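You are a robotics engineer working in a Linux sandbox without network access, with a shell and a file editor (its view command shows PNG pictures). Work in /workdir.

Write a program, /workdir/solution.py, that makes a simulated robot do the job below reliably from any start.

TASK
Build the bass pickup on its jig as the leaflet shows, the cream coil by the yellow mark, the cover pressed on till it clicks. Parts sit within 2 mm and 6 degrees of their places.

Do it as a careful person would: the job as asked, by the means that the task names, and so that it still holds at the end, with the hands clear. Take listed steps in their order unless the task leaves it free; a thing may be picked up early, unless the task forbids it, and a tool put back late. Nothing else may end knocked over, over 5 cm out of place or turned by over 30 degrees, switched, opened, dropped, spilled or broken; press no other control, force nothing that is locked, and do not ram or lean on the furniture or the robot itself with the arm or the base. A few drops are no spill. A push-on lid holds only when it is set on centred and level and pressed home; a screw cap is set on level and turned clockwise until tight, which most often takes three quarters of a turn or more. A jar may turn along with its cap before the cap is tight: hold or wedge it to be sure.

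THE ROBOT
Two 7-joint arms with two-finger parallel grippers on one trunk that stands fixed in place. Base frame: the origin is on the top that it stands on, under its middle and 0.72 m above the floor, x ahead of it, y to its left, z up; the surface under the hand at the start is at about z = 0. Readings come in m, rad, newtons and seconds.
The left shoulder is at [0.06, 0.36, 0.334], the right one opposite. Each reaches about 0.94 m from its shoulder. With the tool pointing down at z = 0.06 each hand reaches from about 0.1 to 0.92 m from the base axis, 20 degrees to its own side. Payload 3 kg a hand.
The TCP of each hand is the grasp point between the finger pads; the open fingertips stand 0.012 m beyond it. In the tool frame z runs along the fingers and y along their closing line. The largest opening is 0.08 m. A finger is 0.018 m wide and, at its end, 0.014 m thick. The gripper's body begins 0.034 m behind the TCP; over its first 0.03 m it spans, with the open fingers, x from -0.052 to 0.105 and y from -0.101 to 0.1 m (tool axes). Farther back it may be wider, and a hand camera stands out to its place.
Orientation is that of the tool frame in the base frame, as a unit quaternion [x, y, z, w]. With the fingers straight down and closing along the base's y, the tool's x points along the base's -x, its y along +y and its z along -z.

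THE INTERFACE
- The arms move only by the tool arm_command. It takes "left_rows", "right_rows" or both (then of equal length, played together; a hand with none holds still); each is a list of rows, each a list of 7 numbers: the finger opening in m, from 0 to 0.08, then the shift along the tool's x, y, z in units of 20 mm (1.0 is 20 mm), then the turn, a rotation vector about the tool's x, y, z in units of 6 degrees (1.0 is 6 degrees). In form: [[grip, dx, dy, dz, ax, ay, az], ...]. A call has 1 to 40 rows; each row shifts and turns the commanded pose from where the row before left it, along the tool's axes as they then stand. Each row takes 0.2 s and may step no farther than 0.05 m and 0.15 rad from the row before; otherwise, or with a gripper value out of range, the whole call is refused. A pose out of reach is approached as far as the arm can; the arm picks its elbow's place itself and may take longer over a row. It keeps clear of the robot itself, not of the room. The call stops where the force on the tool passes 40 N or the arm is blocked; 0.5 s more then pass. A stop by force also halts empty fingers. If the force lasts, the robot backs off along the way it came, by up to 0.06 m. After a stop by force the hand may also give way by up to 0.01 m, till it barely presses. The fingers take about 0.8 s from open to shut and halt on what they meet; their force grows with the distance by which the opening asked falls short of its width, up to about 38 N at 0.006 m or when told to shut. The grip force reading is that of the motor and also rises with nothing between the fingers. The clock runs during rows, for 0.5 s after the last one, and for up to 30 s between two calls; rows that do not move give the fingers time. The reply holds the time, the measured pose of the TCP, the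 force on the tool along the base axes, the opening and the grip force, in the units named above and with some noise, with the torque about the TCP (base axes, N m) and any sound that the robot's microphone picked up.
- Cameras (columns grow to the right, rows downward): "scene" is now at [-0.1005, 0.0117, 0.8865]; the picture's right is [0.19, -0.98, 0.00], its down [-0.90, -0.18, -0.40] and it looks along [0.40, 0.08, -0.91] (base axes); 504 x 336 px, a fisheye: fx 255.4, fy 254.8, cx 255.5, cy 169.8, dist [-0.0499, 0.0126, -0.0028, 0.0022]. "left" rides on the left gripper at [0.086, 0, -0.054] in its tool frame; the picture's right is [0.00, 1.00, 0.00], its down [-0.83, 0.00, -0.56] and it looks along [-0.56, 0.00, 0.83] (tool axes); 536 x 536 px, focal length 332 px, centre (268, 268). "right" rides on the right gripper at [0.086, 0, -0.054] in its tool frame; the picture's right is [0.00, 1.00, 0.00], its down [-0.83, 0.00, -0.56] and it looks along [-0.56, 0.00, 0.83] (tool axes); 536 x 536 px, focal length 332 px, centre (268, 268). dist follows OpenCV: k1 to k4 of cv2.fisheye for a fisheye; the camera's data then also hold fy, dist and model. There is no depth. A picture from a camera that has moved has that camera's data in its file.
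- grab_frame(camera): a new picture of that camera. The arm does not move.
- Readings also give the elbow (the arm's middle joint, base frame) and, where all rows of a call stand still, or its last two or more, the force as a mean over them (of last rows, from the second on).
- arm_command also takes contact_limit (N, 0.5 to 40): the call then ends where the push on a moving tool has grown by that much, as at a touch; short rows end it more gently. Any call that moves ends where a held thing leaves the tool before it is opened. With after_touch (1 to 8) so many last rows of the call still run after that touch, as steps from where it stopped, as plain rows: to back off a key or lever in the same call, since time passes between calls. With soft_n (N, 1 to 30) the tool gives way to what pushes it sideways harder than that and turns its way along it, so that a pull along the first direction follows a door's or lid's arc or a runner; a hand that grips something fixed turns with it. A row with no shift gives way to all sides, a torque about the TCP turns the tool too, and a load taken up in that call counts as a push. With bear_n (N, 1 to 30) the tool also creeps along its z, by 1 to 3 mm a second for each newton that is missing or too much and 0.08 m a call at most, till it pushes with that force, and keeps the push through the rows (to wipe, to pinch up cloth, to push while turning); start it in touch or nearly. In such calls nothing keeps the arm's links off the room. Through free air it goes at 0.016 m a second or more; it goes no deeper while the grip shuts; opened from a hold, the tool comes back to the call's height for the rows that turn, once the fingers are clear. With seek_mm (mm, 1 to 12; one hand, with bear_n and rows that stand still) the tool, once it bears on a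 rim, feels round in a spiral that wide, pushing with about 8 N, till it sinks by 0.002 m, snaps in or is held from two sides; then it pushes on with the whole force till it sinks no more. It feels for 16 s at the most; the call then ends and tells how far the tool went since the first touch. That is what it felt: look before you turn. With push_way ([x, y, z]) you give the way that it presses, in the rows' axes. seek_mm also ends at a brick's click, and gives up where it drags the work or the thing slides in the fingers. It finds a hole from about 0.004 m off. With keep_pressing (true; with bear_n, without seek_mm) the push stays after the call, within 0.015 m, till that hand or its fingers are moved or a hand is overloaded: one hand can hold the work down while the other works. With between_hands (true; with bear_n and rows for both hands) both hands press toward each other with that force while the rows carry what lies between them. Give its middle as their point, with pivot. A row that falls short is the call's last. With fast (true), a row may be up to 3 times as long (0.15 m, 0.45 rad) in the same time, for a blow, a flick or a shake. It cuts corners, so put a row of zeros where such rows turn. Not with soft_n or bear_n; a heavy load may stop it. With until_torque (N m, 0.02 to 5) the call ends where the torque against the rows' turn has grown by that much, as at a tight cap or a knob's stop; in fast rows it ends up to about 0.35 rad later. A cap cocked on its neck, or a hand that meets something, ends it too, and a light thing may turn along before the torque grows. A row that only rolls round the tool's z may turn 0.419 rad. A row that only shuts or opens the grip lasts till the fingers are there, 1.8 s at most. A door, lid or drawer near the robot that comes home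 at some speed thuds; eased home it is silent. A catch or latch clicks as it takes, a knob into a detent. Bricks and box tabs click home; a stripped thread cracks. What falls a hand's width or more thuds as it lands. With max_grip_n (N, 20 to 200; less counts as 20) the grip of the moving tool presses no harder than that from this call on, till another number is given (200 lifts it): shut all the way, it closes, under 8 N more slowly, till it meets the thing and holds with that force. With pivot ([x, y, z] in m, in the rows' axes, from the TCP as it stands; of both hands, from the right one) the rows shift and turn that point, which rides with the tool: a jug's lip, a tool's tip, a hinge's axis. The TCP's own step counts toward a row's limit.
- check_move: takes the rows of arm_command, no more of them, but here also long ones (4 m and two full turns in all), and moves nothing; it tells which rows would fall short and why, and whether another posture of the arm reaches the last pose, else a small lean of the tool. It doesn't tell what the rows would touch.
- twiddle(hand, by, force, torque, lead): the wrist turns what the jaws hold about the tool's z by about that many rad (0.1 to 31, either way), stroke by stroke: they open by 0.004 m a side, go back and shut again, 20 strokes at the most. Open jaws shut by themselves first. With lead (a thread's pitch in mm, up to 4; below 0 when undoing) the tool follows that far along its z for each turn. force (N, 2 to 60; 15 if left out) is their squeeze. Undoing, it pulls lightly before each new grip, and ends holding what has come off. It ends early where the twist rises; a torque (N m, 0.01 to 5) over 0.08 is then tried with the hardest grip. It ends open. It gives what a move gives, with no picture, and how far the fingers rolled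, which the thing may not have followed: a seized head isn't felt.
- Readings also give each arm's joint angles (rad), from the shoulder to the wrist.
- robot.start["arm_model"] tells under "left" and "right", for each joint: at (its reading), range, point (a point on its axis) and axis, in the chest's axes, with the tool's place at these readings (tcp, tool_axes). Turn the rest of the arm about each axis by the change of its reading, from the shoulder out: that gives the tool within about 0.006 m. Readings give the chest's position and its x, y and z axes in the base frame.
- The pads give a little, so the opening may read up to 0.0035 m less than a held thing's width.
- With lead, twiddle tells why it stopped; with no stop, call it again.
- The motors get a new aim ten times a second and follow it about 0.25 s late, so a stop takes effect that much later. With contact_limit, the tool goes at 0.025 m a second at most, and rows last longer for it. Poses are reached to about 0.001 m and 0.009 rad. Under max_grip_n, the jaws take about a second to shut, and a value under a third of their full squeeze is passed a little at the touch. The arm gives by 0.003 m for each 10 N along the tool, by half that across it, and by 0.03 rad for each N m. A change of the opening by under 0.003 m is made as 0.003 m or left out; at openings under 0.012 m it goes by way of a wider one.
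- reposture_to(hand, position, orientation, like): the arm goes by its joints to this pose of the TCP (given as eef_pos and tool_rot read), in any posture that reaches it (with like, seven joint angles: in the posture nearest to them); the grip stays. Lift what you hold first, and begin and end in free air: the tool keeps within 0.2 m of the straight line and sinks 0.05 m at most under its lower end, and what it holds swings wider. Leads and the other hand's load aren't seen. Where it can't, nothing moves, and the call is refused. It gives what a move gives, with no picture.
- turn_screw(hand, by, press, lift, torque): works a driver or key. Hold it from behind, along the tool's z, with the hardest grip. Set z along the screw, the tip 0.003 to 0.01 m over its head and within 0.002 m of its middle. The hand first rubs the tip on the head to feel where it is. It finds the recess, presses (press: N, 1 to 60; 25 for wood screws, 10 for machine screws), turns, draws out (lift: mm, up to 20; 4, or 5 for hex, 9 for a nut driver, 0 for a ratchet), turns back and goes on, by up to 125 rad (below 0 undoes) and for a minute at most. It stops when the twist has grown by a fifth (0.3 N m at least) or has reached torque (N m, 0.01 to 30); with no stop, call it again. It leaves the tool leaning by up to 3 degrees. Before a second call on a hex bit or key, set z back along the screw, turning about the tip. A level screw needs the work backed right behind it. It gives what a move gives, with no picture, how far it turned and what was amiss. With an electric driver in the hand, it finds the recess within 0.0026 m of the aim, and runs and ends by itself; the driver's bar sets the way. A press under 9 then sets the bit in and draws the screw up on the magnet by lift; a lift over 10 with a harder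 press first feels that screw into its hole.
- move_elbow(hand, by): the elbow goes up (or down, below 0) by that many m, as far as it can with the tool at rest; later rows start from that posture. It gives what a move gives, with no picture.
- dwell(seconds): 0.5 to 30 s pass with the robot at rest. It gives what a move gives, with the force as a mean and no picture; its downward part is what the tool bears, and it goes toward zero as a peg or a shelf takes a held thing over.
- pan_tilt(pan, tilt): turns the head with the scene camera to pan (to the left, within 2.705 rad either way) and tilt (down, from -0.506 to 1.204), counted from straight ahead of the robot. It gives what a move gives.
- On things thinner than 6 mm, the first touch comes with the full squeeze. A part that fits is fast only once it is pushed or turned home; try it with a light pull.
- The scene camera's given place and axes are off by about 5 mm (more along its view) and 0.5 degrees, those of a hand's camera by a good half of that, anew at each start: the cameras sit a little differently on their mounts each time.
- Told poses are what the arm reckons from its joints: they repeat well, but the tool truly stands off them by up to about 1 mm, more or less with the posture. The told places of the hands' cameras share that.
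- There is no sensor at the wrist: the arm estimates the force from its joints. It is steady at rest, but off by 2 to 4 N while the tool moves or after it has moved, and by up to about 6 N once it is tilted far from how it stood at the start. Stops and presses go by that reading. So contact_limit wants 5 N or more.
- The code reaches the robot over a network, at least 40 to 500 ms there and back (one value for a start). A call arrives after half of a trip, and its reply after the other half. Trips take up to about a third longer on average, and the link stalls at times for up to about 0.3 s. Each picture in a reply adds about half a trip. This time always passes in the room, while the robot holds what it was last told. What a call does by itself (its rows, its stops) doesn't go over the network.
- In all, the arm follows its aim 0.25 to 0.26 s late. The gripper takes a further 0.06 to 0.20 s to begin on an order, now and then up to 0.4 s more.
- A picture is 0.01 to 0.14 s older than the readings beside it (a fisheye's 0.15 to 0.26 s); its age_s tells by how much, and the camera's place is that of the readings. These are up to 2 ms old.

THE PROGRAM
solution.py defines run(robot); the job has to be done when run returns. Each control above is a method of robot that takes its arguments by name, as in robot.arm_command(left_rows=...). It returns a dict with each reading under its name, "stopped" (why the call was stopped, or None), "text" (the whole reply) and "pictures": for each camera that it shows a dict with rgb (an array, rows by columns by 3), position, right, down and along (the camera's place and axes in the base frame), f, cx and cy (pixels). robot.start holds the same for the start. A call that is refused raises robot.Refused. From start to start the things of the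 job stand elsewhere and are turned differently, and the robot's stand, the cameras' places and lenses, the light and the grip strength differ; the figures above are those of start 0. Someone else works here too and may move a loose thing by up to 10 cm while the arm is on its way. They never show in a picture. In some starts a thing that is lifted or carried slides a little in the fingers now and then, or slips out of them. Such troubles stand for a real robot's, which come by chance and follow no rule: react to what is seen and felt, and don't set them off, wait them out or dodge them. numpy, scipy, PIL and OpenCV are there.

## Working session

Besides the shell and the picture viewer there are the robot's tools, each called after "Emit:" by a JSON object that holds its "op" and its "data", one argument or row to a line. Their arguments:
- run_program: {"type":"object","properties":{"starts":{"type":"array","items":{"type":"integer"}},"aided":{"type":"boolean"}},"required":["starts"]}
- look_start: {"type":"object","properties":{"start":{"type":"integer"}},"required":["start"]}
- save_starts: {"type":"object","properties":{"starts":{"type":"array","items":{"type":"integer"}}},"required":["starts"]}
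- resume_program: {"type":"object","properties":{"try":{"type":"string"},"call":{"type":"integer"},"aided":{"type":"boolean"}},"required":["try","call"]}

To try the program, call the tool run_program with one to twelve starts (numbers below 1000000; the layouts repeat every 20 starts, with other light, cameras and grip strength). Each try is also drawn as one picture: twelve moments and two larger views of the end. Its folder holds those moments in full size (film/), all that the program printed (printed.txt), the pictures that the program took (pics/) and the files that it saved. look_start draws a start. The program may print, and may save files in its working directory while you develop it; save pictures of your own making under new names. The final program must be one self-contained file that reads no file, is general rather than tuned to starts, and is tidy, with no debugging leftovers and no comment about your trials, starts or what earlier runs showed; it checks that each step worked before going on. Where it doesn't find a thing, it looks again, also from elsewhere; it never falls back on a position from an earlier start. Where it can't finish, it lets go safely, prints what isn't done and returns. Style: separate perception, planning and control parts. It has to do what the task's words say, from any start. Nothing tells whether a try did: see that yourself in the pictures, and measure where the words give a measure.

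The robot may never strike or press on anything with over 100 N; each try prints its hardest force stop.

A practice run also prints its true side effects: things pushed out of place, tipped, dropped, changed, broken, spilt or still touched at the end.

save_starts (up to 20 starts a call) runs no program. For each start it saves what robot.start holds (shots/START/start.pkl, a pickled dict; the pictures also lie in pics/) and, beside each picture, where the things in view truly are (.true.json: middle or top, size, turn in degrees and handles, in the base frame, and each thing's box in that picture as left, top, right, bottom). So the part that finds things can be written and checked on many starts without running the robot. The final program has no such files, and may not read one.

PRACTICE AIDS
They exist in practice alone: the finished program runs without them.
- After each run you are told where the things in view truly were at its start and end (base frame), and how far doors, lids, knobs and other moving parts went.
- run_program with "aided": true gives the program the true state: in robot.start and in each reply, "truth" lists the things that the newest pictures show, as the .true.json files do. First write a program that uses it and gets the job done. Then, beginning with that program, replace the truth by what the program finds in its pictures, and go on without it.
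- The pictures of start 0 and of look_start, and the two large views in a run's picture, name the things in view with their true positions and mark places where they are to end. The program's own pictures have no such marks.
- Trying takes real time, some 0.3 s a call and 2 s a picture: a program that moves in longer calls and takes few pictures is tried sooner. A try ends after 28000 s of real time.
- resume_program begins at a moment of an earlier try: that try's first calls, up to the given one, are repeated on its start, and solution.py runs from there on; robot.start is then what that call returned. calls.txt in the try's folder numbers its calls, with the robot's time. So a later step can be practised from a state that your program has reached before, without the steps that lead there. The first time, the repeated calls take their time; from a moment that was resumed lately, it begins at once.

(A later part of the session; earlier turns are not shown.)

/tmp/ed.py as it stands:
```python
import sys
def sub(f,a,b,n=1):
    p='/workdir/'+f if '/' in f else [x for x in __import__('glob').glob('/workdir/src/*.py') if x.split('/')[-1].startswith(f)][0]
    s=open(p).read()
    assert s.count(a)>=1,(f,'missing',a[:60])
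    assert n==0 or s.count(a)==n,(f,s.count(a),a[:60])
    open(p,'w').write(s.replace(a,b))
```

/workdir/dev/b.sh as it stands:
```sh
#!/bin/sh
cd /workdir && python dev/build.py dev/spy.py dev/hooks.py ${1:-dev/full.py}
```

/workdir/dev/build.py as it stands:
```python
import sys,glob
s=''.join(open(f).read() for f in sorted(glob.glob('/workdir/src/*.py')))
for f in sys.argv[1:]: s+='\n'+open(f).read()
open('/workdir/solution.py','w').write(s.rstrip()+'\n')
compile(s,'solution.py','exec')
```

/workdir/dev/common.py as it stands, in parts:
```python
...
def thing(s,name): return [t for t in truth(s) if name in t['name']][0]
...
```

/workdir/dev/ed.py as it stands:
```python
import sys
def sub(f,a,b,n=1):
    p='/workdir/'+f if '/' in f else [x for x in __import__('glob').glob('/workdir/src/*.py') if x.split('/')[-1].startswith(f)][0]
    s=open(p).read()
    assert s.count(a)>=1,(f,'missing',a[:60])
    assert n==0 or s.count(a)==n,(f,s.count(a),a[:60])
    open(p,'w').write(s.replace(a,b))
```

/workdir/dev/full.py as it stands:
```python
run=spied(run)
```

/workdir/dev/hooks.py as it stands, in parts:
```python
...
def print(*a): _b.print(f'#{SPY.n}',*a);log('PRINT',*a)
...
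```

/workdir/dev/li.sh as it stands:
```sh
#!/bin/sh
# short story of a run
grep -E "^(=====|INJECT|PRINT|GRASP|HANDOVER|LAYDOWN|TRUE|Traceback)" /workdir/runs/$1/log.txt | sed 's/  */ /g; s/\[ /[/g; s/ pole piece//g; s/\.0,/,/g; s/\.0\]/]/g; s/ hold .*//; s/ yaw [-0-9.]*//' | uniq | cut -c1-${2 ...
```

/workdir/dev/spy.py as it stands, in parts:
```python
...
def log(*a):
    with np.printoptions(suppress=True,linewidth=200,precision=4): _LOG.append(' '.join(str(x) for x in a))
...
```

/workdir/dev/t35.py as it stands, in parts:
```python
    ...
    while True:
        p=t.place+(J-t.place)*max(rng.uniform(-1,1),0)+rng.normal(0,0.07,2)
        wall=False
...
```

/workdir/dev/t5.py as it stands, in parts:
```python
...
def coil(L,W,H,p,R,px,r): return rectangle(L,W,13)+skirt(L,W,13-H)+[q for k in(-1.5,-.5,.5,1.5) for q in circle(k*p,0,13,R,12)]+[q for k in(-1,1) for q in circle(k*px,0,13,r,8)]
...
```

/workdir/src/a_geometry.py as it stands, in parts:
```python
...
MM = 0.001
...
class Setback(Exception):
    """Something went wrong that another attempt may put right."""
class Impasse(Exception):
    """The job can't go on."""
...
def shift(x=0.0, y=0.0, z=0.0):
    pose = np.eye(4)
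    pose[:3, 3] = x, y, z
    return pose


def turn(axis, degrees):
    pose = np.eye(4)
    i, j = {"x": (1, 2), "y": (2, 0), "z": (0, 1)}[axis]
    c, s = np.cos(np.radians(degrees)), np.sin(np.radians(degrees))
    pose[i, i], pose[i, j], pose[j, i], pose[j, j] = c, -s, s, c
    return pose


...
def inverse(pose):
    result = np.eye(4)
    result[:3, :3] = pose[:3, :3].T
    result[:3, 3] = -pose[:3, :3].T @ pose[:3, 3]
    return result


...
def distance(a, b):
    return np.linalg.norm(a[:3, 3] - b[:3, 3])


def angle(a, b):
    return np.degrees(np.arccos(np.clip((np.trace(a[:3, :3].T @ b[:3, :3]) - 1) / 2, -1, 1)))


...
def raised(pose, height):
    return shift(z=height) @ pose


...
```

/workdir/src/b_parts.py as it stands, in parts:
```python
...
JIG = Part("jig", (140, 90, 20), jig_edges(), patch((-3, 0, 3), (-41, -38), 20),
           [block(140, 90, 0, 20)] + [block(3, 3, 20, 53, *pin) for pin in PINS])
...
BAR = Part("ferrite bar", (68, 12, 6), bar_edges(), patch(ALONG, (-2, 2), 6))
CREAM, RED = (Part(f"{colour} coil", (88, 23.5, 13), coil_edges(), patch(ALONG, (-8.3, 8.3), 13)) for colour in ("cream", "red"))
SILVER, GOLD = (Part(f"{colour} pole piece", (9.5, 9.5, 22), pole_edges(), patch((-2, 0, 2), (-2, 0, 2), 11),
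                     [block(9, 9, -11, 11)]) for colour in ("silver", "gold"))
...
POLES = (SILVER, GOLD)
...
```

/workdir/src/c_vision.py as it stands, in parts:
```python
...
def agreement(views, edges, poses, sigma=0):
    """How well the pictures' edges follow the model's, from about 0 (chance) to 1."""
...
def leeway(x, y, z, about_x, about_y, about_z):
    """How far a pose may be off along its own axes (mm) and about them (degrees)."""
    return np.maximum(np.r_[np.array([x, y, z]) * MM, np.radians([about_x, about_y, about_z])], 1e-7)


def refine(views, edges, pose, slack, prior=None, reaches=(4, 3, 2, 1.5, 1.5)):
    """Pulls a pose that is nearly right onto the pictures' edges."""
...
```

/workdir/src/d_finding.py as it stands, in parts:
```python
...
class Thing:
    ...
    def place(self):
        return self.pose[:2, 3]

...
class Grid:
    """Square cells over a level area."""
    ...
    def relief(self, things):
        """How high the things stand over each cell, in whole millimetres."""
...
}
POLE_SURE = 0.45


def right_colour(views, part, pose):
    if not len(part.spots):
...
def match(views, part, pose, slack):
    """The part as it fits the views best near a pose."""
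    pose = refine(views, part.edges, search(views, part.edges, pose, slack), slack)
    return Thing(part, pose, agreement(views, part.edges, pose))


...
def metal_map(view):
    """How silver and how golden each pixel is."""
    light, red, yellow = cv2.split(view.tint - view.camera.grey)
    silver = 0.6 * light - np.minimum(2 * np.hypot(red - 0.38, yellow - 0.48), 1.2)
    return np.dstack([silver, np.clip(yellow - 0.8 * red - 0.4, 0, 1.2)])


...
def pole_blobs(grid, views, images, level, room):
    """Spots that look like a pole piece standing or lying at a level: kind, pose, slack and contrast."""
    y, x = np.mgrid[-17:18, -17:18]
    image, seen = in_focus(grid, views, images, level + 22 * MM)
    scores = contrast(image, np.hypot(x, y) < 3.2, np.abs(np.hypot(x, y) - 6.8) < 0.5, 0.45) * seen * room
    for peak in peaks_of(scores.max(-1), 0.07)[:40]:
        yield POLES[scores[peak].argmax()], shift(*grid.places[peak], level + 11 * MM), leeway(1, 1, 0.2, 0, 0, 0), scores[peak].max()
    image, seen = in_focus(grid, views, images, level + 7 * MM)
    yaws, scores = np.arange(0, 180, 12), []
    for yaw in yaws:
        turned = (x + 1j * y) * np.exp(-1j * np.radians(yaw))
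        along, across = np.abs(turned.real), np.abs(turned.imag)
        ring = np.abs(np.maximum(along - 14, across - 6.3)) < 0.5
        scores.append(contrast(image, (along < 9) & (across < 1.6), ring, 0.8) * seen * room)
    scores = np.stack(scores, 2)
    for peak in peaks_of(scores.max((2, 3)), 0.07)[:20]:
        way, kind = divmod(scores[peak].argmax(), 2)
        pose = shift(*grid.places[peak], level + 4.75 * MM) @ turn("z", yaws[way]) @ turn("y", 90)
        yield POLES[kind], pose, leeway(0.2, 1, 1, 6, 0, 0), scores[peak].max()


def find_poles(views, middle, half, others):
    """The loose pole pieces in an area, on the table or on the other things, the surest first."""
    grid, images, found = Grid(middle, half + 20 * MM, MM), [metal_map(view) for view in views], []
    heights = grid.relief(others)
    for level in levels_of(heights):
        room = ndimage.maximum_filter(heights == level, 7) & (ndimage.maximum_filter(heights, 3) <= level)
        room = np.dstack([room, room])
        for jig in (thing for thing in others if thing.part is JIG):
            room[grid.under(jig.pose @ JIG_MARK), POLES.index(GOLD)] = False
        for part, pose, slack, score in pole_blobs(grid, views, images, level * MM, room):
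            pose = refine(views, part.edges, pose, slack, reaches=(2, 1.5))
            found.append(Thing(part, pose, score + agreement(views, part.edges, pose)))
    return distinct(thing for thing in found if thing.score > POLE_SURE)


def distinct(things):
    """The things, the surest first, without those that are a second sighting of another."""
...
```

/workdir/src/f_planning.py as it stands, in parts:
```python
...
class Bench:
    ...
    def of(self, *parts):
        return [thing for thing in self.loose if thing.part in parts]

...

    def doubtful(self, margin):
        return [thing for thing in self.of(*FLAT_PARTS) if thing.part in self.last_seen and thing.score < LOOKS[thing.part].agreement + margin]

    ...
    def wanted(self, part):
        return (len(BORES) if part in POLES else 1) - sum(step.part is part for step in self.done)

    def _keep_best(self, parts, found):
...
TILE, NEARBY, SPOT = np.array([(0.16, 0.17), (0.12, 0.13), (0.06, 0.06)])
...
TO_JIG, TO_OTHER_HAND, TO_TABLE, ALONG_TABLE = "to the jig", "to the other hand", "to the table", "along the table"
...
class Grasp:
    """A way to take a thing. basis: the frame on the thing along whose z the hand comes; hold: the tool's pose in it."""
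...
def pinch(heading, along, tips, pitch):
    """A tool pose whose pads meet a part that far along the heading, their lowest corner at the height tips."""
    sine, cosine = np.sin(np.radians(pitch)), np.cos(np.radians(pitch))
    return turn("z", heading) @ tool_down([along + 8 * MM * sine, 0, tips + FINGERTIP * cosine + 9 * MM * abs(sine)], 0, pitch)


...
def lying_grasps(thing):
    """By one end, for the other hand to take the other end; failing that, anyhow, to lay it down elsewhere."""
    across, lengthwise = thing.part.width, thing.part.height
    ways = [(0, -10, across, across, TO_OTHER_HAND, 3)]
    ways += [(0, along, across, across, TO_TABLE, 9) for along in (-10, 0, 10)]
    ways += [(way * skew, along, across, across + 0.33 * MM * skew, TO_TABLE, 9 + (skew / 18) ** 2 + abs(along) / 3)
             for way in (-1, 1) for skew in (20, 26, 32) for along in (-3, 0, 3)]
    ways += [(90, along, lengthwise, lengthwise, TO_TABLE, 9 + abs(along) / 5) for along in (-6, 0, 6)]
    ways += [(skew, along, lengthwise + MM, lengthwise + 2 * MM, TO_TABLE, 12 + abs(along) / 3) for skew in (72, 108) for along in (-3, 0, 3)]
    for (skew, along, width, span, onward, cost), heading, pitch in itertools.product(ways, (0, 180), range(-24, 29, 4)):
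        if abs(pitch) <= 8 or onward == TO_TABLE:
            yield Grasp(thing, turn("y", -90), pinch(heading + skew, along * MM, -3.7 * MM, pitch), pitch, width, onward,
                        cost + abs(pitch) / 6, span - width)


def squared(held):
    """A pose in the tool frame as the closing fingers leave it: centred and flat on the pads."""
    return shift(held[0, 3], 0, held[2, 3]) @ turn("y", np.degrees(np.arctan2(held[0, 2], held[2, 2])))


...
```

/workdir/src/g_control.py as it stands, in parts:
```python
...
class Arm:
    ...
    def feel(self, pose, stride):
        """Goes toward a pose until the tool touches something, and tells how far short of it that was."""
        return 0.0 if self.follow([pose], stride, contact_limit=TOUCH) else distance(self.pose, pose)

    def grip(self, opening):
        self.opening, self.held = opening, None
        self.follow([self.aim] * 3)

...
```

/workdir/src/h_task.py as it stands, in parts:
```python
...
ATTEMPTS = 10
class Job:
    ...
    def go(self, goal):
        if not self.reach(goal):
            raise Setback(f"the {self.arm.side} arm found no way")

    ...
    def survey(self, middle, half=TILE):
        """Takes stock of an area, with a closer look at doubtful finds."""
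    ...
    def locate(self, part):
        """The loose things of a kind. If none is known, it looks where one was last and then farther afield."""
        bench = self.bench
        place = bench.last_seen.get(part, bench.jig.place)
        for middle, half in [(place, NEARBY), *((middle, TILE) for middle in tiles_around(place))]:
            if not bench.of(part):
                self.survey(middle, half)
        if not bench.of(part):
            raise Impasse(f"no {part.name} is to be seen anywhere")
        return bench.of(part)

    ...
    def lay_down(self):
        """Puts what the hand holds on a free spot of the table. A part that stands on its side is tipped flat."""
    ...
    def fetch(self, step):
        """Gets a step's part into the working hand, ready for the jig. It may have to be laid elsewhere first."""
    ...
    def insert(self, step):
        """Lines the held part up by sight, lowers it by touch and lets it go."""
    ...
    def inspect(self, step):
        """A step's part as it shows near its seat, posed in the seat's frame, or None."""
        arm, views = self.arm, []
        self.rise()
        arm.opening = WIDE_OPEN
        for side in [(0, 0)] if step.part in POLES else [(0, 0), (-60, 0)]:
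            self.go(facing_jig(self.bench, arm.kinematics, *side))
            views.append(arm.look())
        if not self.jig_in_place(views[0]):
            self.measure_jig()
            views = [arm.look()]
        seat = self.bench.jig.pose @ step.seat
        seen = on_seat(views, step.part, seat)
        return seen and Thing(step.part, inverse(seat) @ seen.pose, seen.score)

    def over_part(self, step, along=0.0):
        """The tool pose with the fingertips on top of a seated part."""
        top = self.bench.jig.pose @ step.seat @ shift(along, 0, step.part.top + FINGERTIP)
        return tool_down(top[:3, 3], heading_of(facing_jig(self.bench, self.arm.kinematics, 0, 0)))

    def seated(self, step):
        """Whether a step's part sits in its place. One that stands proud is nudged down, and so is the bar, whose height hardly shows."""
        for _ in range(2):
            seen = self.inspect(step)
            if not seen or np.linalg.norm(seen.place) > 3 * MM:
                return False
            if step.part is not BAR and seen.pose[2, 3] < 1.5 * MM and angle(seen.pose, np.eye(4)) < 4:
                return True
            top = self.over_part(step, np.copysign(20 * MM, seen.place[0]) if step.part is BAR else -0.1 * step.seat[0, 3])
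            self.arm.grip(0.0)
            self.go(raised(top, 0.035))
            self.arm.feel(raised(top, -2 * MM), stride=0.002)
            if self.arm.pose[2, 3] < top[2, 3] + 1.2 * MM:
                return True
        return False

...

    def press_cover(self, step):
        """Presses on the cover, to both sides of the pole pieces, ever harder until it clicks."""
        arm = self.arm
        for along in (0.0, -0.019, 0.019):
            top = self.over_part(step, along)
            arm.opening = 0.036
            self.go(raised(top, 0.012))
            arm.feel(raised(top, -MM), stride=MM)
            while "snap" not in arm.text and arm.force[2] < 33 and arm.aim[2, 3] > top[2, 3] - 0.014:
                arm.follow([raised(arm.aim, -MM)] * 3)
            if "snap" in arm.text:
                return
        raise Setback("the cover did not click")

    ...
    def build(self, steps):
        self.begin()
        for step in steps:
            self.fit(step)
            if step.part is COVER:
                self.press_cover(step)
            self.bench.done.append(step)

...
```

```bash
cd /workdir/dev && python - <<'E'
from ed import sub
sub('d','''def find_poles(views, middle, half, others):
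    """The loose pole pieces in an area, on the table or on the other things, the surest first."""
    grid, images, found = Grid(middle, half + 20 * MM, MM), [metal_map(view) for view in views], []
    heights = grid.relief(others)
''','''def pole_outlines(views, coil):
    """Silver hardly stands out from cream, so on that coil a pole piece is sought by its outline alone."""
    places = [coil.pose @ shift(x * MM, y * MM, coil.part.height) for x in np.arange(-45, 46, 1.5) for y in np.arange(-12, 13, 1.5)]
    for stances, slack in (([STANDING], STANDING_SLACK), ([turn("z", yaw) @ LYING for yaw in range(0, 180, 12)], LYING_SLACK)):
        poses = (np.array(places)[:, None] @ np.array(stances)).reshape(-1, 4, 4)
        for best in np.argsort(-agreement(views, SILVER.edges, poses, 1.5))[:20]:
            yield SILVER, poses[best], slack, 0.18


def find_poles(views, middle, half, others):
    """The loose pole pieces in an area, on the table or on the other things, the surest first."""
    grid, images, found = Grid(middle, half + 20 * MM, MM), [metal_map(view) for view in views], []
    heights = grid.relief(others)
    hints = [hint for coil in others if coil.part is CREAM and np.all(np.abs(coil.place - middle) < half + 0.04)
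             for hint in pole_outlines(views, coil)]
''')
sub('d','''        for part, pose, slack, score in pole_blobs(grid, views, images, level * MM, room):
            pose = refine(views, part.edges, pose, slack, reaches=(2, 1.5))
            found.append(Thing(part, pose, score + agreement(views, part.edges, pose)))
''','''        hints += pole_blobs(grid, views, images, level * MM, room)
    for part, pose, slack, score in hints:
        pose = refine(views, part.edges, pose, slack, reaches=(2, 1.5))
        found.append(Thing(part, pose, score + agreement(views, part.edges, pose)))
''')
sub('d','''POLE_SURE = 0.45
''','''POLE_SURE = 0.45
STANDING, STANDING_SLACK = shift(z=11 * MM), leeway(1, 1, 0.2, 0, 0, 0)
LYING, LYING_SLACK = shift(z=4.75 * MM) @ turn("y", 90), leeway(0.2, 1, 1, 6, 0, 0)
''')
sub('d','''shift(*grid.places[peak], level + 11 * MM), leeway(1, 1, 0.2, 0, 0, 0), scores[peak].max()''','''shift(*grid.places[peak], level) @ STANDING, STANDING_SLACK, scores[peak].max()''')
sub('d','''        pose = shift(*grid.places[peak], level + 4.75 * MM) @ turn("z", yaws[way]) @ turn("y", 90)
        yield POLES[kind], pose, leeway(0.2, 1, 1, 6, 0, 0), scores[peak].max()''','''        yield POLES[kind], shift(*grid.places[peak], level) @ turn("z", yaws[way]) @ LYING, LYING_SLACK, scores[peak].max()''')
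sub('f','''    def doubtful(self, margin):''','''    def tick_off(self, step):
        self.done.append(step)
        self._keep_best([step.part], [])

    def accounted_for(self, step):
        """Whether every part of a step's kind that is still to be fitted is known to be away from the step's seat."""
        return sum(distance(thing.pose, self.jig.pose @ step.seat) > 6 * MM for thing in self.of(step.part)) == self.wanted(step.part)

    def doubtful(self, margin):''')
sub('h','''        if not bench.of(part):
            raise Impasse(f"no {part.name} is to be seen anywhere")
        return bench.of(part)''','''        if not bench.of(part):
            raise Impasse(f"no {part.name} is to be seen anywhere")
        return [thing for thing in bench.of(part) if np.linalg.norm(thing.place - bench.jig.place) < 0.06] or bench.of(part)''')
sub('h','''        """The loose things of a kind. If none is known, it looks where one was last and then farther afield."""''',
'''        """The loose things of a kind; those on the jig, if any are in the way there.
        If none is known, it looks where one was last and then farther afield."""''')
src=open('../src/h_task.py').read()
a=src.index('    def seated(self, step):');b=src.index('    def press_cover')
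src=src[:a]+'''    def seated(self, step, in_doubt):
        """Whether a step's part sits in its place. In doubt, or if it stands proud, it is nudged down and its height is felt."""
        seen = self.inspect(step)
        if seen and not in_doubt and seen.pose[2, 3] < 1.5 * MM and angle(seen.pose, np.eye(4)) < 4:
            return True
        for _ in range(2):
            if not seen:
                break
            top = self.over_part(step, np.copysign(20 * MM, seen.place[0]) if step.part is BAR else -0.1 * step.seat[0, 3])
            self.arm.grip(0.0)
            self.go(raised(top, 0.035))
            self.arm.feel(raised(top, -2 * MM), stride=0.002)
            down = self.arm.pose[2, 3] < top[2, 3] + 1.2 * MM
            seen = self.inspect(step)
            if seen and down:
                return True
        return False

    def fit(self, step):
        """Carries out one step of the leaflet, starting over after every setback."""
        released = None
        for _ in range(ATTEMPTS):
            try:
                if self.arm.held:
                    released = self.lay_down()
                if released:
                    self.bench.last_seen[released.part] = released.place
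                    self.survey(released.place, NEARBY)
                    if not self.bench.accounted_for(step) and self.seated(step, in_doubt=True):
                        return
                    released = None
                self.fetch(step)
                self.insert(step)
                released = Thing(step.part, self.bench.jig.pose @ step.seat)
                if self.seated(step, in_doubt=step.part is BAR):
                    return
                raise Setback(f"the {step.part.name} is not on its seat")
            except Setback as setback:
                print(f"Setback: {setback}.")
                if isinstance(setback, Slipped):
                    released = setback.thing
        raise Impasse(f"the {step.part.name} could not be fitted")

'''+src[b:]
open('../src/h_task.py','w').write(src)
sub('h','''        return seen and Thing(step.part, inverse(seat) @ seen.pose, seen.score)''','''        if seen and np.linalg.norm(seen.place - seat[:2, 3]) < 3 * MM:
            return Thing(step.part, inverse(seat) @ seen.pose, seen.score)
        return None''')
sub('h','''"""A step's part as it shows near its seat, posed''','''"""A step's part as it shows at its seat, posed''')
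sub('h','self.bench.done.append(step)','self.bench.tick_off(step)')
E
sed -e 's/p=t.place+(J-t.place)\*max(rng.uniform(-1,1),0)+rng.normal(0,0.07,2)/p=J+rng.uniform(-1,1,2)*[.055,.08]/' -e "s/\[(round(separation/[(round(separation/" t35.py > t38.py; ./b.sh; timeout 550 python t38.py 3 120 pole
```

```text
8 NONE silver pole piece abs [259.  77.  25.] rel [-31.   7.] yaw 74 tilt 90 [(0, 'base p'), (0, 'cream ')] 14
1 NONE gold pole piece abs [ 278. -107.    5.] rel [-12. -77.] yaw 10 tilt 90 [(1, 'jig'), (26, 'base p')] 14
1 NONE gold pole piece abs [ 294. -109.    5.] rel [  4. -79.] yaw 23 tilt 90 [(0, 'jig'), (25, 'base p')] 14
8 NONE gold pole piece abs [289.  95.  46.] rel [-1. 25.] yaw 100 tilt 90 [(0, 'cream '), (0, 'red co')] 14
5 NONE gold pole piece abs [237.  24.   5.] rel [-53. -46.] yaw 102 tilt 90 [(2, 'jig'), (24, 'base p')] 15
2 NONE silver pole piece abs [258.  -7.   5.] rel [-32. -77.] yaw 176 tilt 90 [(1, 'jig'), (6, 'gold p')] 14
Counter({'to the other hand': 62, 'to the table': 52, 'NONE': 6})
```

```bash
cd /workdir/dev && python - <<'E'
from ed import sub
src=open('../src/f_planning.py').read()
a=src.index('    ways += [(90, along, lengthwise');b=src.index('def squared')
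src=src[:a]+'''    ways += [(90 + skew, along, lengthwise + abs(skew) / 18 * MM, lengthwise + abs(skew) / 9 * MM, TO_TABLE,
              9 + abs(skew) / 6 + (along / 5) ** 2) for skew in range(-18, 19, 9) for along in (-8, -5, 0, 5, 8)]
    lifts = (0, 2, 3) if thing.pose[2, 3] > 2 * JIG.height else (0,)
    for (skew, along, width, span, onward, cost), heading, pitch, lift in itertools.product(ways, (0, 180), range(-24, 29, 4), lifts):
        if (abs(pitch) <= 8 or onward == TO_TABLE) and not (lift and (pitch or onward != TO_TABLE)):
            yield Grasp(thing, turn("y", -90), pinch(heading + skew, along * MM, (lift - 3.7) * MM, pitch), pitch, width, onward,
                        cost + abs(pitch) / 6 + 2 * lift, span - width)


'''+src[b:]
open('../src/f_planning.py','w').write(src)
E
./b.sh; (timeout 550 python t38.py 3 120 pole > /tmp/f1.txt & timeout 550 python t38.py 4 150 pole >/tmp/f2.txt; wait); cat /tmp/f[12].txt; python t22.py 16 17 18
```

```text
2 NONE silver pole piece abs [258.  -7.   5.] rel [-32. -77.] yaw 176 tilt 90 [(1, 'jig'), (6, 'gold p')] 22
Counter({'to the other hand': 62, 'to the table': 57, 'NONE': 1})
1 NONE gold pole piece abs [255. -22.  25.] rel [-35.   8.] yaw 48 tilt 90 [(0, 'base p'), (0, 'cream ')] 22
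Counter({'to the other hand': 81, 'to the table': 68, 'NONE': 1})
16 15 r9(p-24,a39,o14) r0 r0 r1 l0 l0 l0 l26T(p-12,a2,o16) l0 l0 l0 l1 l1 3
17 15 r0 r0 r1 r0 r1 l0 l0 l3H(p0,a10,o14) l0 l0 l0 l9H(p4,a9,o6) l10D(p0,a0,o2) 3
18 15 r0 r0 r0 r1 l0 l0 l2 l8(p-12,a6,o9) l0 l0 l0 l0 l1 2
```

```bash
cd /workdir; python dev/resume.py 024_start13 4 12 dev/inject.py
```

```text
call 252
```

Emit:
{"op": "resume_program", "data": {
  "try": "024_start13",
  "call": 252,
  "aided": true
}}

```text
start 13: the program ran to its end; ended at 2965 s after 1185 calls; force stops 0; side effects: none; picture: runs/029_start13/film.png
truly, at the start (base frame, m): pickup base plate middle [0.265, 0.275, 0.02], turned -90.0 degrees; ferrite bar middle [0.265, 0.16, 0.019], turned -90.0 degrees; cream coil middle [0.325, 0.289, 0.015], turned 103.0 degrees; red coil middle [0.364, 0.098, 0.014], turned -42.0 degrees; pickup cover middle [0.27, -0.347, 0.019], turned 0.0 degrees; pedal leaflet middle [0.604, -0.07, 0.133], turned -90.0 degrees; boom microphone middle [0.48, -0.22, 0.287], turned 90.0 degrees; pickup jig middle [0.29, -0.03, 0.027], turned -90.0 degrees; coil board middle [0.305, 0.22, 0.008], turned -90.0 degrees; pickup leaflet middle [0.604, 0.355, 0.133], turned -90.0 degrees; pole board middle [0.27, -0.265, 0.008], turned -90.0 degrees
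truly, at the end (base frame, m): pickup base plate middle [0.291, -0.029, 0.024], turned -89.0 degrees; cream coil middle [0.278, -0.029, 0.035], turned 91.0 degrees; silver pole piece middle [0.278, 0.0, 0.033], turned -56.0 degrees; silver pole piece middle [0.278, -0.019, 0.033], turned -171.0 degrees; silver pole piece middle [0.278, -0.057, 0.033], turned 130.0 degrees; silver pole piece middle [0.278, -0.038, 0.033], turned 180.0 degrees; red coil middle [0.303, -0.029, 0.035], turned -90.0 degrees; gold pole piece middle [0.303, -0.057, 0.033], turned -7.0 degrees; gold pole piece middle [0.303, -0.039, 0.033], turned 153.0 degrees; gold pole piece middle [0.303, -0.02, 0.033], turned -135.0 degrees; gold pole piece middle [0.378, 0.001, 0.011], turned 7.0 degrees; pickup cover middle [0.27, -0.347, 0.019], turned 0.0 degrees; pickup jig middle [0.29, -0.029, 0.027], turned -90.0 degrees; pedal leaflet middle [0.604, -0.07, 0.133], turned -90.0 degrees; boom microphone middle [0.48, -0.22, 0.287], turned 90.0 degrees; coil board middle [0.305, 0.22, 0.008], turned -90.0 degrees
#22 Setback: the silver pole piece slipped out of the fingers.
#53 Setback: the silver pole piece slipped out of the fingers.
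#84 Setback: the silver pole piece slipped out of the fingers.
#115 Setback: the silver pole piece slipped out of the fingers.
#244 Setback: the gold pole piece slipped out of the fingers.
#334 Setback: the gold pole piece slipped out of the fingers.
#369 Setback: the gold pole piece slipped out of the fingers.
#526 Setback: the gold pole piece did not come between the fingers.
#541 Setback: the gold pole piece slipped out of the fingers.
#618 Setback: the gold pole piece is not where it was.
#646 Setback: the gold pole piece did not come between the fingers.
#762 Setback: the gold pole piece is not where it was.
#906 Setback: the gold pole piece won't go down to its seat.
#974 Setback: the gold pole piece won't go down to its seat.
#1042 Setback: the gold pole piece won't go down to its seat.
#1110 Setback: the gold pole piece won't go down to its seat.
#1178 Setback: the gold pole piece won't go down to its seat.
#1178 Stopped the gold pole piece could not be fitted
```

```bash
cd /workdir; dev/li.sh 029_start13
```

```text
===== silver [-28.5 -12. 33. ]
GRASP left silver [299.7 -135.9 11. ] s1.65 err [-0.3 0.1 0. ] tilt 0.0/0 to the jig cost 0.0 open 23.5 pitch 0
INJECT silver 73
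PRINT Setback: the silver slipped out of the fingers.
TRUE [([294, -96, 31], -55, 0), ([362, -244, 11], 177, 0), ([248, -302, 19], 113, 0), ([215, -278, 19], 149, 0)]
GRASP left silver [293.9 -96.2 30.9] s1.13 err [-0.1 -0.2 -0.1] tilt 0.0/0 to the jig cost 0.0 open 23.5 pitch 0
INJECT silver 74
PRINT Setback: the silver slipped out of the fingers.
TRUE [([295, -96, 31], -55, 0), ([362, -244, 11], 177, 0), ([248, -302, 19], 113, 0), ([215, -278, 19], 149, 0)]
GRASP left silver [294.3 -96.3 30.9] s1.16 err [-0.7 -0.3 -0.1] tilt 0.0/0 to the jig cost 0.0 open 23.5 pitch 0
INJECT silver 72
PRINT Setback: the silver slipped out of the fingers.
TRUE [([290, -71, 52], -56, 0), ([362, -244, 11], 177, 0), ([248, -302, 19], 113, 0), ([215, -278, 19], 149, 0)]
GRASP left silver [289.7 -71.1 51.9] s0.84 err [-0.3 -0.1 -0.1] tilt 0.0/0 to the jig cost 0.0 open 23.5 pitch 0
INJECT silver 37
PRINT Setback: the silver slipped out of the fingers.
TRUE [([280, -12, 52], -55, 0), ([362, -244, 11], 177, 0), ([248, -302, 19], 113, 0), ([215, -278, 19], 149, 0)]
GRASP left silver [279.1 -11.8 52. ] s0.52 err [-0.9 0.2 -0. ] tilt 0.0/0 to the jig cost 0.0 open 23.5 pitch 0
===== silver [-9.5 -12. 33. ]
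GRASP left silver [361.4 -243.2 10.8] s0.93 err [-0.6 0.8 -0.2] tilt 0.0/0 to the jig cost 0.0 open 23.5 pitch 0
===== silver [9.5 -12. 33. ]
GRASP left silver [214.8 -277.4 19. ] s0.92 err [-0.2 0.6 -0. ] tilt 0.0/0 to the jig cost 0.3 open 23.5 pitch 0
===== silver [28.5 -12. 33. ]
GRASP left silver [247.6 -301.8 19.3] s1.28 err [-0.4 0.2 0.3] tilt 0.0/0 to the jig cost 1.8 open 23.5 pitch 0
===== gold [-28.5 12. 33. ]
GRASP left gold [299.7 -299.8 19.1] s0.90 err [-0.3 0.2 0.1] tilt 0.0/0 to the jig cost 0.0 open 23.5 pitch 0
INJECT gold 66
PRINT Setback: the gold slipped out of the fingers.
TRUE [([362, -131, 11], 21, 0), ([302, -61, 50], -141, 28), ([293, -273, 19], -90, 0)]
GRASP left gold [301.2 -63.4 45.7] s0.65 err [-0.8 -2.4 -4.3] tilt 90.0/28 to the other hand cost 7.5 open 15.1 pitch -8
HANDOVER
===== gold [-9.5 12. 33. ]
GRASP right gold [362.9 -130.4 10.4] s0.78 err [0.9 0.6 -0.6] tilt 0.0/0 to the jig cost 0.3 open 23.5 pitch 0
INJECT gold 41
PRINT Setback: the gold slipped out of the fingers.
TRUE [([326, -208, 19], -5, 0), ([319, -54, 31], 22, 0), ([300, -4, 46], -180, 90), ([293, -273, 19], -90, 0)]
GRASP right gold [318.6 -53.8 30.9] s1.01 err [-0.4 0.2 -0.1] tilt 0.0/0 to the jig cost 8.3 open 12.2 pitch 0
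INJECT gold 58
PRINT Setback: the gold slipped out of the fingers.
TRUE [([326, -208, 19], -5, 0), ([371, -50, 5], 85, 90), ([300, -4, 46], 180, 90), ([293, -273, 19], -90, 0)]
GRASP right gold [300.6 -5.4 48.5] s0.89 err [0.6 -1.4 2.5] tilt 90.0/90 to the other hand cost 3.0 open 23.5 pitch 0
HANDOVER
===== gold [9.5 12. 33. ]
GRASP left gold [370.2 -50.2 4.6] s0.86 err [-0.8 -0.2 -0.4] tilt 90.0/90 to the other hand cost 4.0 open 23.5 pitch 0
HANDOVER
===== gold [28.5 12. 33. ]
GRASP left gold [327.1 -214.3 12.7] s0.90 err [1.1 -6.3 -6.3] tilt 90.0/0 to the table cost 9.9 open 36.0 pitch 0
TRUE [([326, -215, 19], -7, 0), ([302, -40, 33], 157, 0), ([302, -21, 33], -136, 0), ([293, -273, 19], -90, 0)]
PRINT Setback: the gold did not come between the fingers.
GRASP left gold [325.7 -215. 18.8] s1.14 err [-0.3 -0. -0.2] tilt 0.0/0 to the jig cost 1.0 open 23.5 pitch 0
INJECT gold 0
PRINT Setback: the gold slipped out of the fingers.
TRUE [([302, -62, 50], -7, 26), ([302, -40, 33], 157, 0), ([302, -21, 33], -136, 0), ([293, -273, 19], -90, 0)]
TRUE [([301, -61, 49], -6, 30), ([302, -39, 33], 158, 0), ([302, -20, 33], -136, 0), ([293, -273, 19], -90, 0)]
PRINT Setback: the gold is not where it was.
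GRASP left gold [300.4 -60.8 45.7] s0.62 err [-0.6 0.2 -3.3] tilt 90.0/30 to the table cost 13.5 open 36.0 pitch 16
TRUE [([302, -58, 33], -9, 0), ([302, -40, 33], 157, 0), ([302, -21, 33], -135, 0), ([293, -273, 19], -90, 0)]
PRINT Setback: the gold did not come between the fingers.
TRUE [([302, -58, 33], -9, 0), ([302, -40, 33], 157, 0), ([302, -21, 33], -135, 0), ([293, -273, 19], -90, 0)]
TRUE [([302, -58, 33], -9, 0), ([302, -40, 33], 157, 0), ([302, -21, 33], -135, 0)]
TRUE [([302, -58, 33], -9, 0), ([302, -40, 33], 157, 0), ([302, -21, 33], -135, 0), ([293, -273, 19], -90, 0)]
TRUE [([302, -58, 33], -9, 0), ([302, -40, 33], 157, 0), ([302, -21, 33], -135, 0)]
PRINT Setback: the gold is not where it was.
TRUE [([302, -58, 33], -9, 0), ([302, -40, 33], 157, 0), ([302, -21, 33], -135, 0)]
TRUE [([302, -40, 33], 157, 0), ([302, -21, 33], -135, 0), ([293, -273, 19], -90, 0)]
GRASP left gold [292.2 -273.4 18.7] s0.65 err [-0.8 -0.4 -0.3] tilt 0.0/0 to the jig cost 0.0 open 23.5 pitch 0
PRINT Setback: the gold won't go down to its seat.
LAYDOWN
TRUE [([302, -58, 33], -6, 0), ([303, -39, 33], 153, 0), ([302, -20, 33], -135, 0), ([378, 1, 11], 7, 0)]
GRASP left gold [377.5 1.2 10.7] s1.00 err [-0.5 0.2 -0.3] tilt 0.0/0 to the jig cost 0.0 open 23.5 pitch 0
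PRINT Setback: the gold won't go down to its seat.
LAYDOWN
TRUE [([303, -58, 33], -7, 0), ([303, -39, 33], 153, 0), ([302, -20, 33], -135, 0), ([378, 1, 11], 98, 0)]
GRASP left gold [377.9 1.3 10.7] s0.96 err [-0.1 0.3 -0.3] tilt 0.0/0 to the jig cost 0.0 open 23.5 pitch 0
PRINT Setback: the gold won't go down to its seat.
LAYDOWN
TRUE [([303, -58, 33], -4, 0), ([303, -39, 33], 153, 0), ([303, -20, 33], -135, 0), ([379, 0, 11], -173, 0)]
GRASP left gold [3.788e+02 2.000e-01 1.080e+01] s0.91 err [-0.2 0.2 -0.2] tilt 0.0/0 to the jig cost 0.0 open 23.5 pitch 0
PRINT Setback: the gold won't go down to its seat.
LAYDOWN
TRUE [([302, -58, 33], -7, 0), ([303, -39, 33], 153, 0), ([303, -20, 33], -135, 0), ([378, 0, 11], -82, 0)]
GRASP left gold [3.775e+02 -1.000e-01 1.070e+01] s0.96 err [-0.5 -0.1 -0.3] tilt 0.0/0 to the jig cost 0.0 open 23.5 pitch 0
PRINT Setback: the gold won't go down to its seat.
PRINT Stopped the gold could not be fitted
LAYDOWN
```

```bash
cd /workdir; sed -n '/===== gold pole piece \[-28/,/===== gold pole piece \[-9/p' runs/029_start13/log.txt | grep -E "^(INHAND|SEAT|SECOND)" | sed 's/  */ /g' | cut -c1-200; python - <<'E'
import glob,re,numpy as np,collections
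S=collections.defaultdict(list);S2=collections.defaultdict(list);S3=collections.defaultdict(list)
for f in sorted(glob.glob('runs/02[1-4]*/log.txt')):
    for l in open(f):
        if l.startswith('====='): k=l.split()[1]
        if l.startswith('INHAND'): S[k].append(max(map(float,l.split()[1:3])))
        if l.startswith('SECOND'): S3[k].append(float(l.split()[2]))
        m=re.match(r'SEAT .*np.float64\(([-\d.]+)\)',l)
        if m: S2[k].append(float(m[1]))
for k in S: print(k,len(S[k]),'inhand',np.percentile(S[k],[0,3,10,50,100]).round(2),'seat',np.percentile(S2[k],[0,10,50,100]).round(2),'second',np.percentile(S3[k],[0,3,10,50]).round(2))
E
ls -la --time-style=full-iso runs | tail -8
```

```text
SECOND True 0.73 [ 0.03 -0.96 0.03 -0. -0. -0. ] err [-0.5 0.3 0. ] yaw 0.0 tilt 0.0/0
SECOND True 0.74 [ 0.17 -0.09 0.11 0. -0. -0. ] err [-0.3 0.2 0.1] yaw 0.0 tilt 0.0/0
SECOND True 0.51 [ 0.05 -0.13 -0.98 -4.39 0. -0. ] err [-0.9 -2.3 -4.3] yaw 0.0 tilt 90.0/28
SECOND True 0.41 [-0.03 -0.1 0.01 -0.93 0. -0. ] err [-0.8 -2.4 -4.3] yaw 0.0 tilt 90.0/28
INHAND 0.26 0.25 [ 0. -0.01 1.62 -0. -0. -0. ] slid [ 0. -0.02 1.93 -0. -0. -0. ] err [ 0.1 -1.3 1.9] yaw 0.0 tilt 0.3/63
INHAND 0.21 0.21 [-0. -0.01 0.28 -0. 0. -0. ] slid [-0. 0. 0.37 -0. 0. 0. ] err [ 0.1 -1.7 1.5] yaw 0.0 tilt 0.2/67
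SEAT gold pole piece (np.float64(0.55), array([ 0.6 , -0.21, -13.43, 0. , 0. , -0. ])) [-0.45 1.17 2.72] err [ 2.1 3.1 -12.9] yaw 0.0 tilt 0.0/90
base 18 inhand [0.5  0.52 0.54 0.6  0.66] seat [0.47 0.48 0.52 0.57] second [0.56 0.56 0.6  0.69]
ferrite 22 inhand [0.79 0.83 0.87 0.88 0.92] seat [0.46 0.5  0.57 0.62] second [0.45 0.51 0.54 0.68]
cream 17 inhand [0.45 0.46 0.48 0.52 0.56] seat [0.62 0.64 0.7  0.74] second [0.61 0.63 0.65 0.76]
red 16 inhand [0.51 0.52 0.54 0.55 0.6 ] seat [0.62 0.66 0.7  0.73] second [0.69 0.7  0.71 0.79]
silver 64 inhand [0.2  0.23 0.27 0.5  0.7 ] seat [0.29 0.38 0.51 0.7 ] second [-0.03  0.29  0.42  0.5 ]
gold 62 inhand [0.26 0.32 0.38 0.58 0.73] seat [0.49 0.56 0.63 0.75] second [0.43 0.49 0.52 0.64]
cover 14 inhand [0.45 0.47 0.51 0.58 0.69] seat [0.42 0.42 0.5  0.55] second [0.47 0.49 0.53 0.64]
drwxr-xr-x  4 agent agent  4096 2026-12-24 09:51:56.617420592 +0000 024_start17
drwxr-xr-x  4 agent agent  4096 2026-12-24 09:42:09.777392537 +0000 024_start18
drwxr-xr-x  4 agent agent  4096 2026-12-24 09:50:59.061417840 +0000 024_start7
drwxr-xr-x  4 agent agent  4096 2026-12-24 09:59:45.585443011 +0000 025_start18
drwxr-xr-x  4 agent agent  4096 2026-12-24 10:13:16.849481795 +0000 026_start18
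drwxr-xr-x  4 agent agent  4096 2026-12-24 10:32:09.809535957 +0000 027_start17
drwxr-xr-x  4 agent agent  4096 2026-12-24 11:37:52.385724437 +0000 028_start11
drwxr-xr-x  4 agent agent 12288 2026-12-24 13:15:50.954005470 +0000 029_start13
```

```bash
cd /workdir/dev && python - <<'E'
from ed import sub
sub('h','''        if seen and not in_doubt and seen.pose[2, 3] < 1.5 * MM and angle(seen.pose, np.eye(4)) < 4:''',
'''        if seen and not in_doubt and seen.score > 0.45 and -3 * MM < seen.pose[2, 3] < 1.5 * MM and angle(seen.pose, np.eye(4)) < 4:''')
sub('h','''            self.arm.feel(raised(top, -2 * MM), stride=0.002)
            down = self.arm.pose[2, 3] < top[2, 3] + 1.2 * MM
''','''            self.arm.feel(raised(top, -3 * MM), stride=0.002)
            down = -2 * MM < self.arm.pose[2, 3] - top[2, 3] < 1.5 * MM
''')
sub('h','''        released = None
        for _ in range(ATTEMPTS):
            try:
                if self.arm.held:
                    released = self.lay_down()
                if released:
                    self.bench.last_seen[released.part] = released.place
                    self.survey(released.place, NEARBY)
                    if not self.bench.accounted_for(step) and self.seated(step, in_doubt=True):
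                        return
                    released = None
''','''        released = None
        for attempt in range(ATTEMPTS):
            try:
                if self.arm.held:
                    released = self.lay_down()
                if released:
                    self.bench.last_seen[released.part] = released.place
                    self.survey(released.place, NEARBY)
                    released = None
                if attempt and not self.bench.accounted_for(step) and self.seated(step, in_doubt=True):
                    return
''')
sub('d','Grid(middle, half + 20 * MM, MM), [metal_map(view) for view in views], []','Grid(middle, half + 20 * MM, MM), [metal_map(view) for view in views], []')
sub('d','''    return distinct(thing for thing in found if thing.score > POLE_SURE)''','''    return [thing for thing in distinct(found) if thing.score > POLE_SURE and np.all(np.abs(thing.place - middle) < half + 3 * MM)]''')
E
grep -A3 "gap 0.0.*contact_limit" ../runs/02[4-9]*/log.txt | grep "gap 0.0.*contact_limit" | sed 's/  */ /g' | awk '{print $1,$6,$7,$8,$9,$12,$13}' | cut -c9- | head -30; cat build.py
```

```text
024_start11/log.txt: [239.4 -0.2 40. ] 0.5, 2.4]
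024_start13/log.txt: [290.6 -10.4 40.8] F 3.5] gap
024_start15/log.txt: [290.1 -49.6 40.5] F 3.9] gap
024_start16/log.txt: [240. 1.4 40.4] F 1.0] gap
024_start17/log.txt: [289.8 -0.2 40. ] -1.6, 4.2]
024_start18/log.txt: [291. -49.5 40.3] F 2.6] gap
024_start7/log.txt: [290.3 91.3 40.4] F 4.0] gap
025_start18/log.txt: [505.4 203.7 37.4] F 3.8] gap
025_start18/log.txt: [488.9 206.5 27.1] F 1.9] gap
025_start18/log.txt: [464.3 207.3 27.3] F 1.4] gap
029_start13/log.txt: [301.9 -55. 72.5] F 1.2] gap
029_start13/log.txt: [301.6 -55.9 72.6] F 1.3] gap
import sys,glob
s=''.join(open(f).read() for f in sorted(glob.glob('/workdir/src/*.py')))
for f in sys.argv[1:]: s+='\n'+open(f).read()
open('/workdir/solution.py','w').write(s.rstrip()+'\n')
compile(s,'solution.py','exec')
```

```bash
cd /workdir; dev/b.sh
```

```text
(no output)
```

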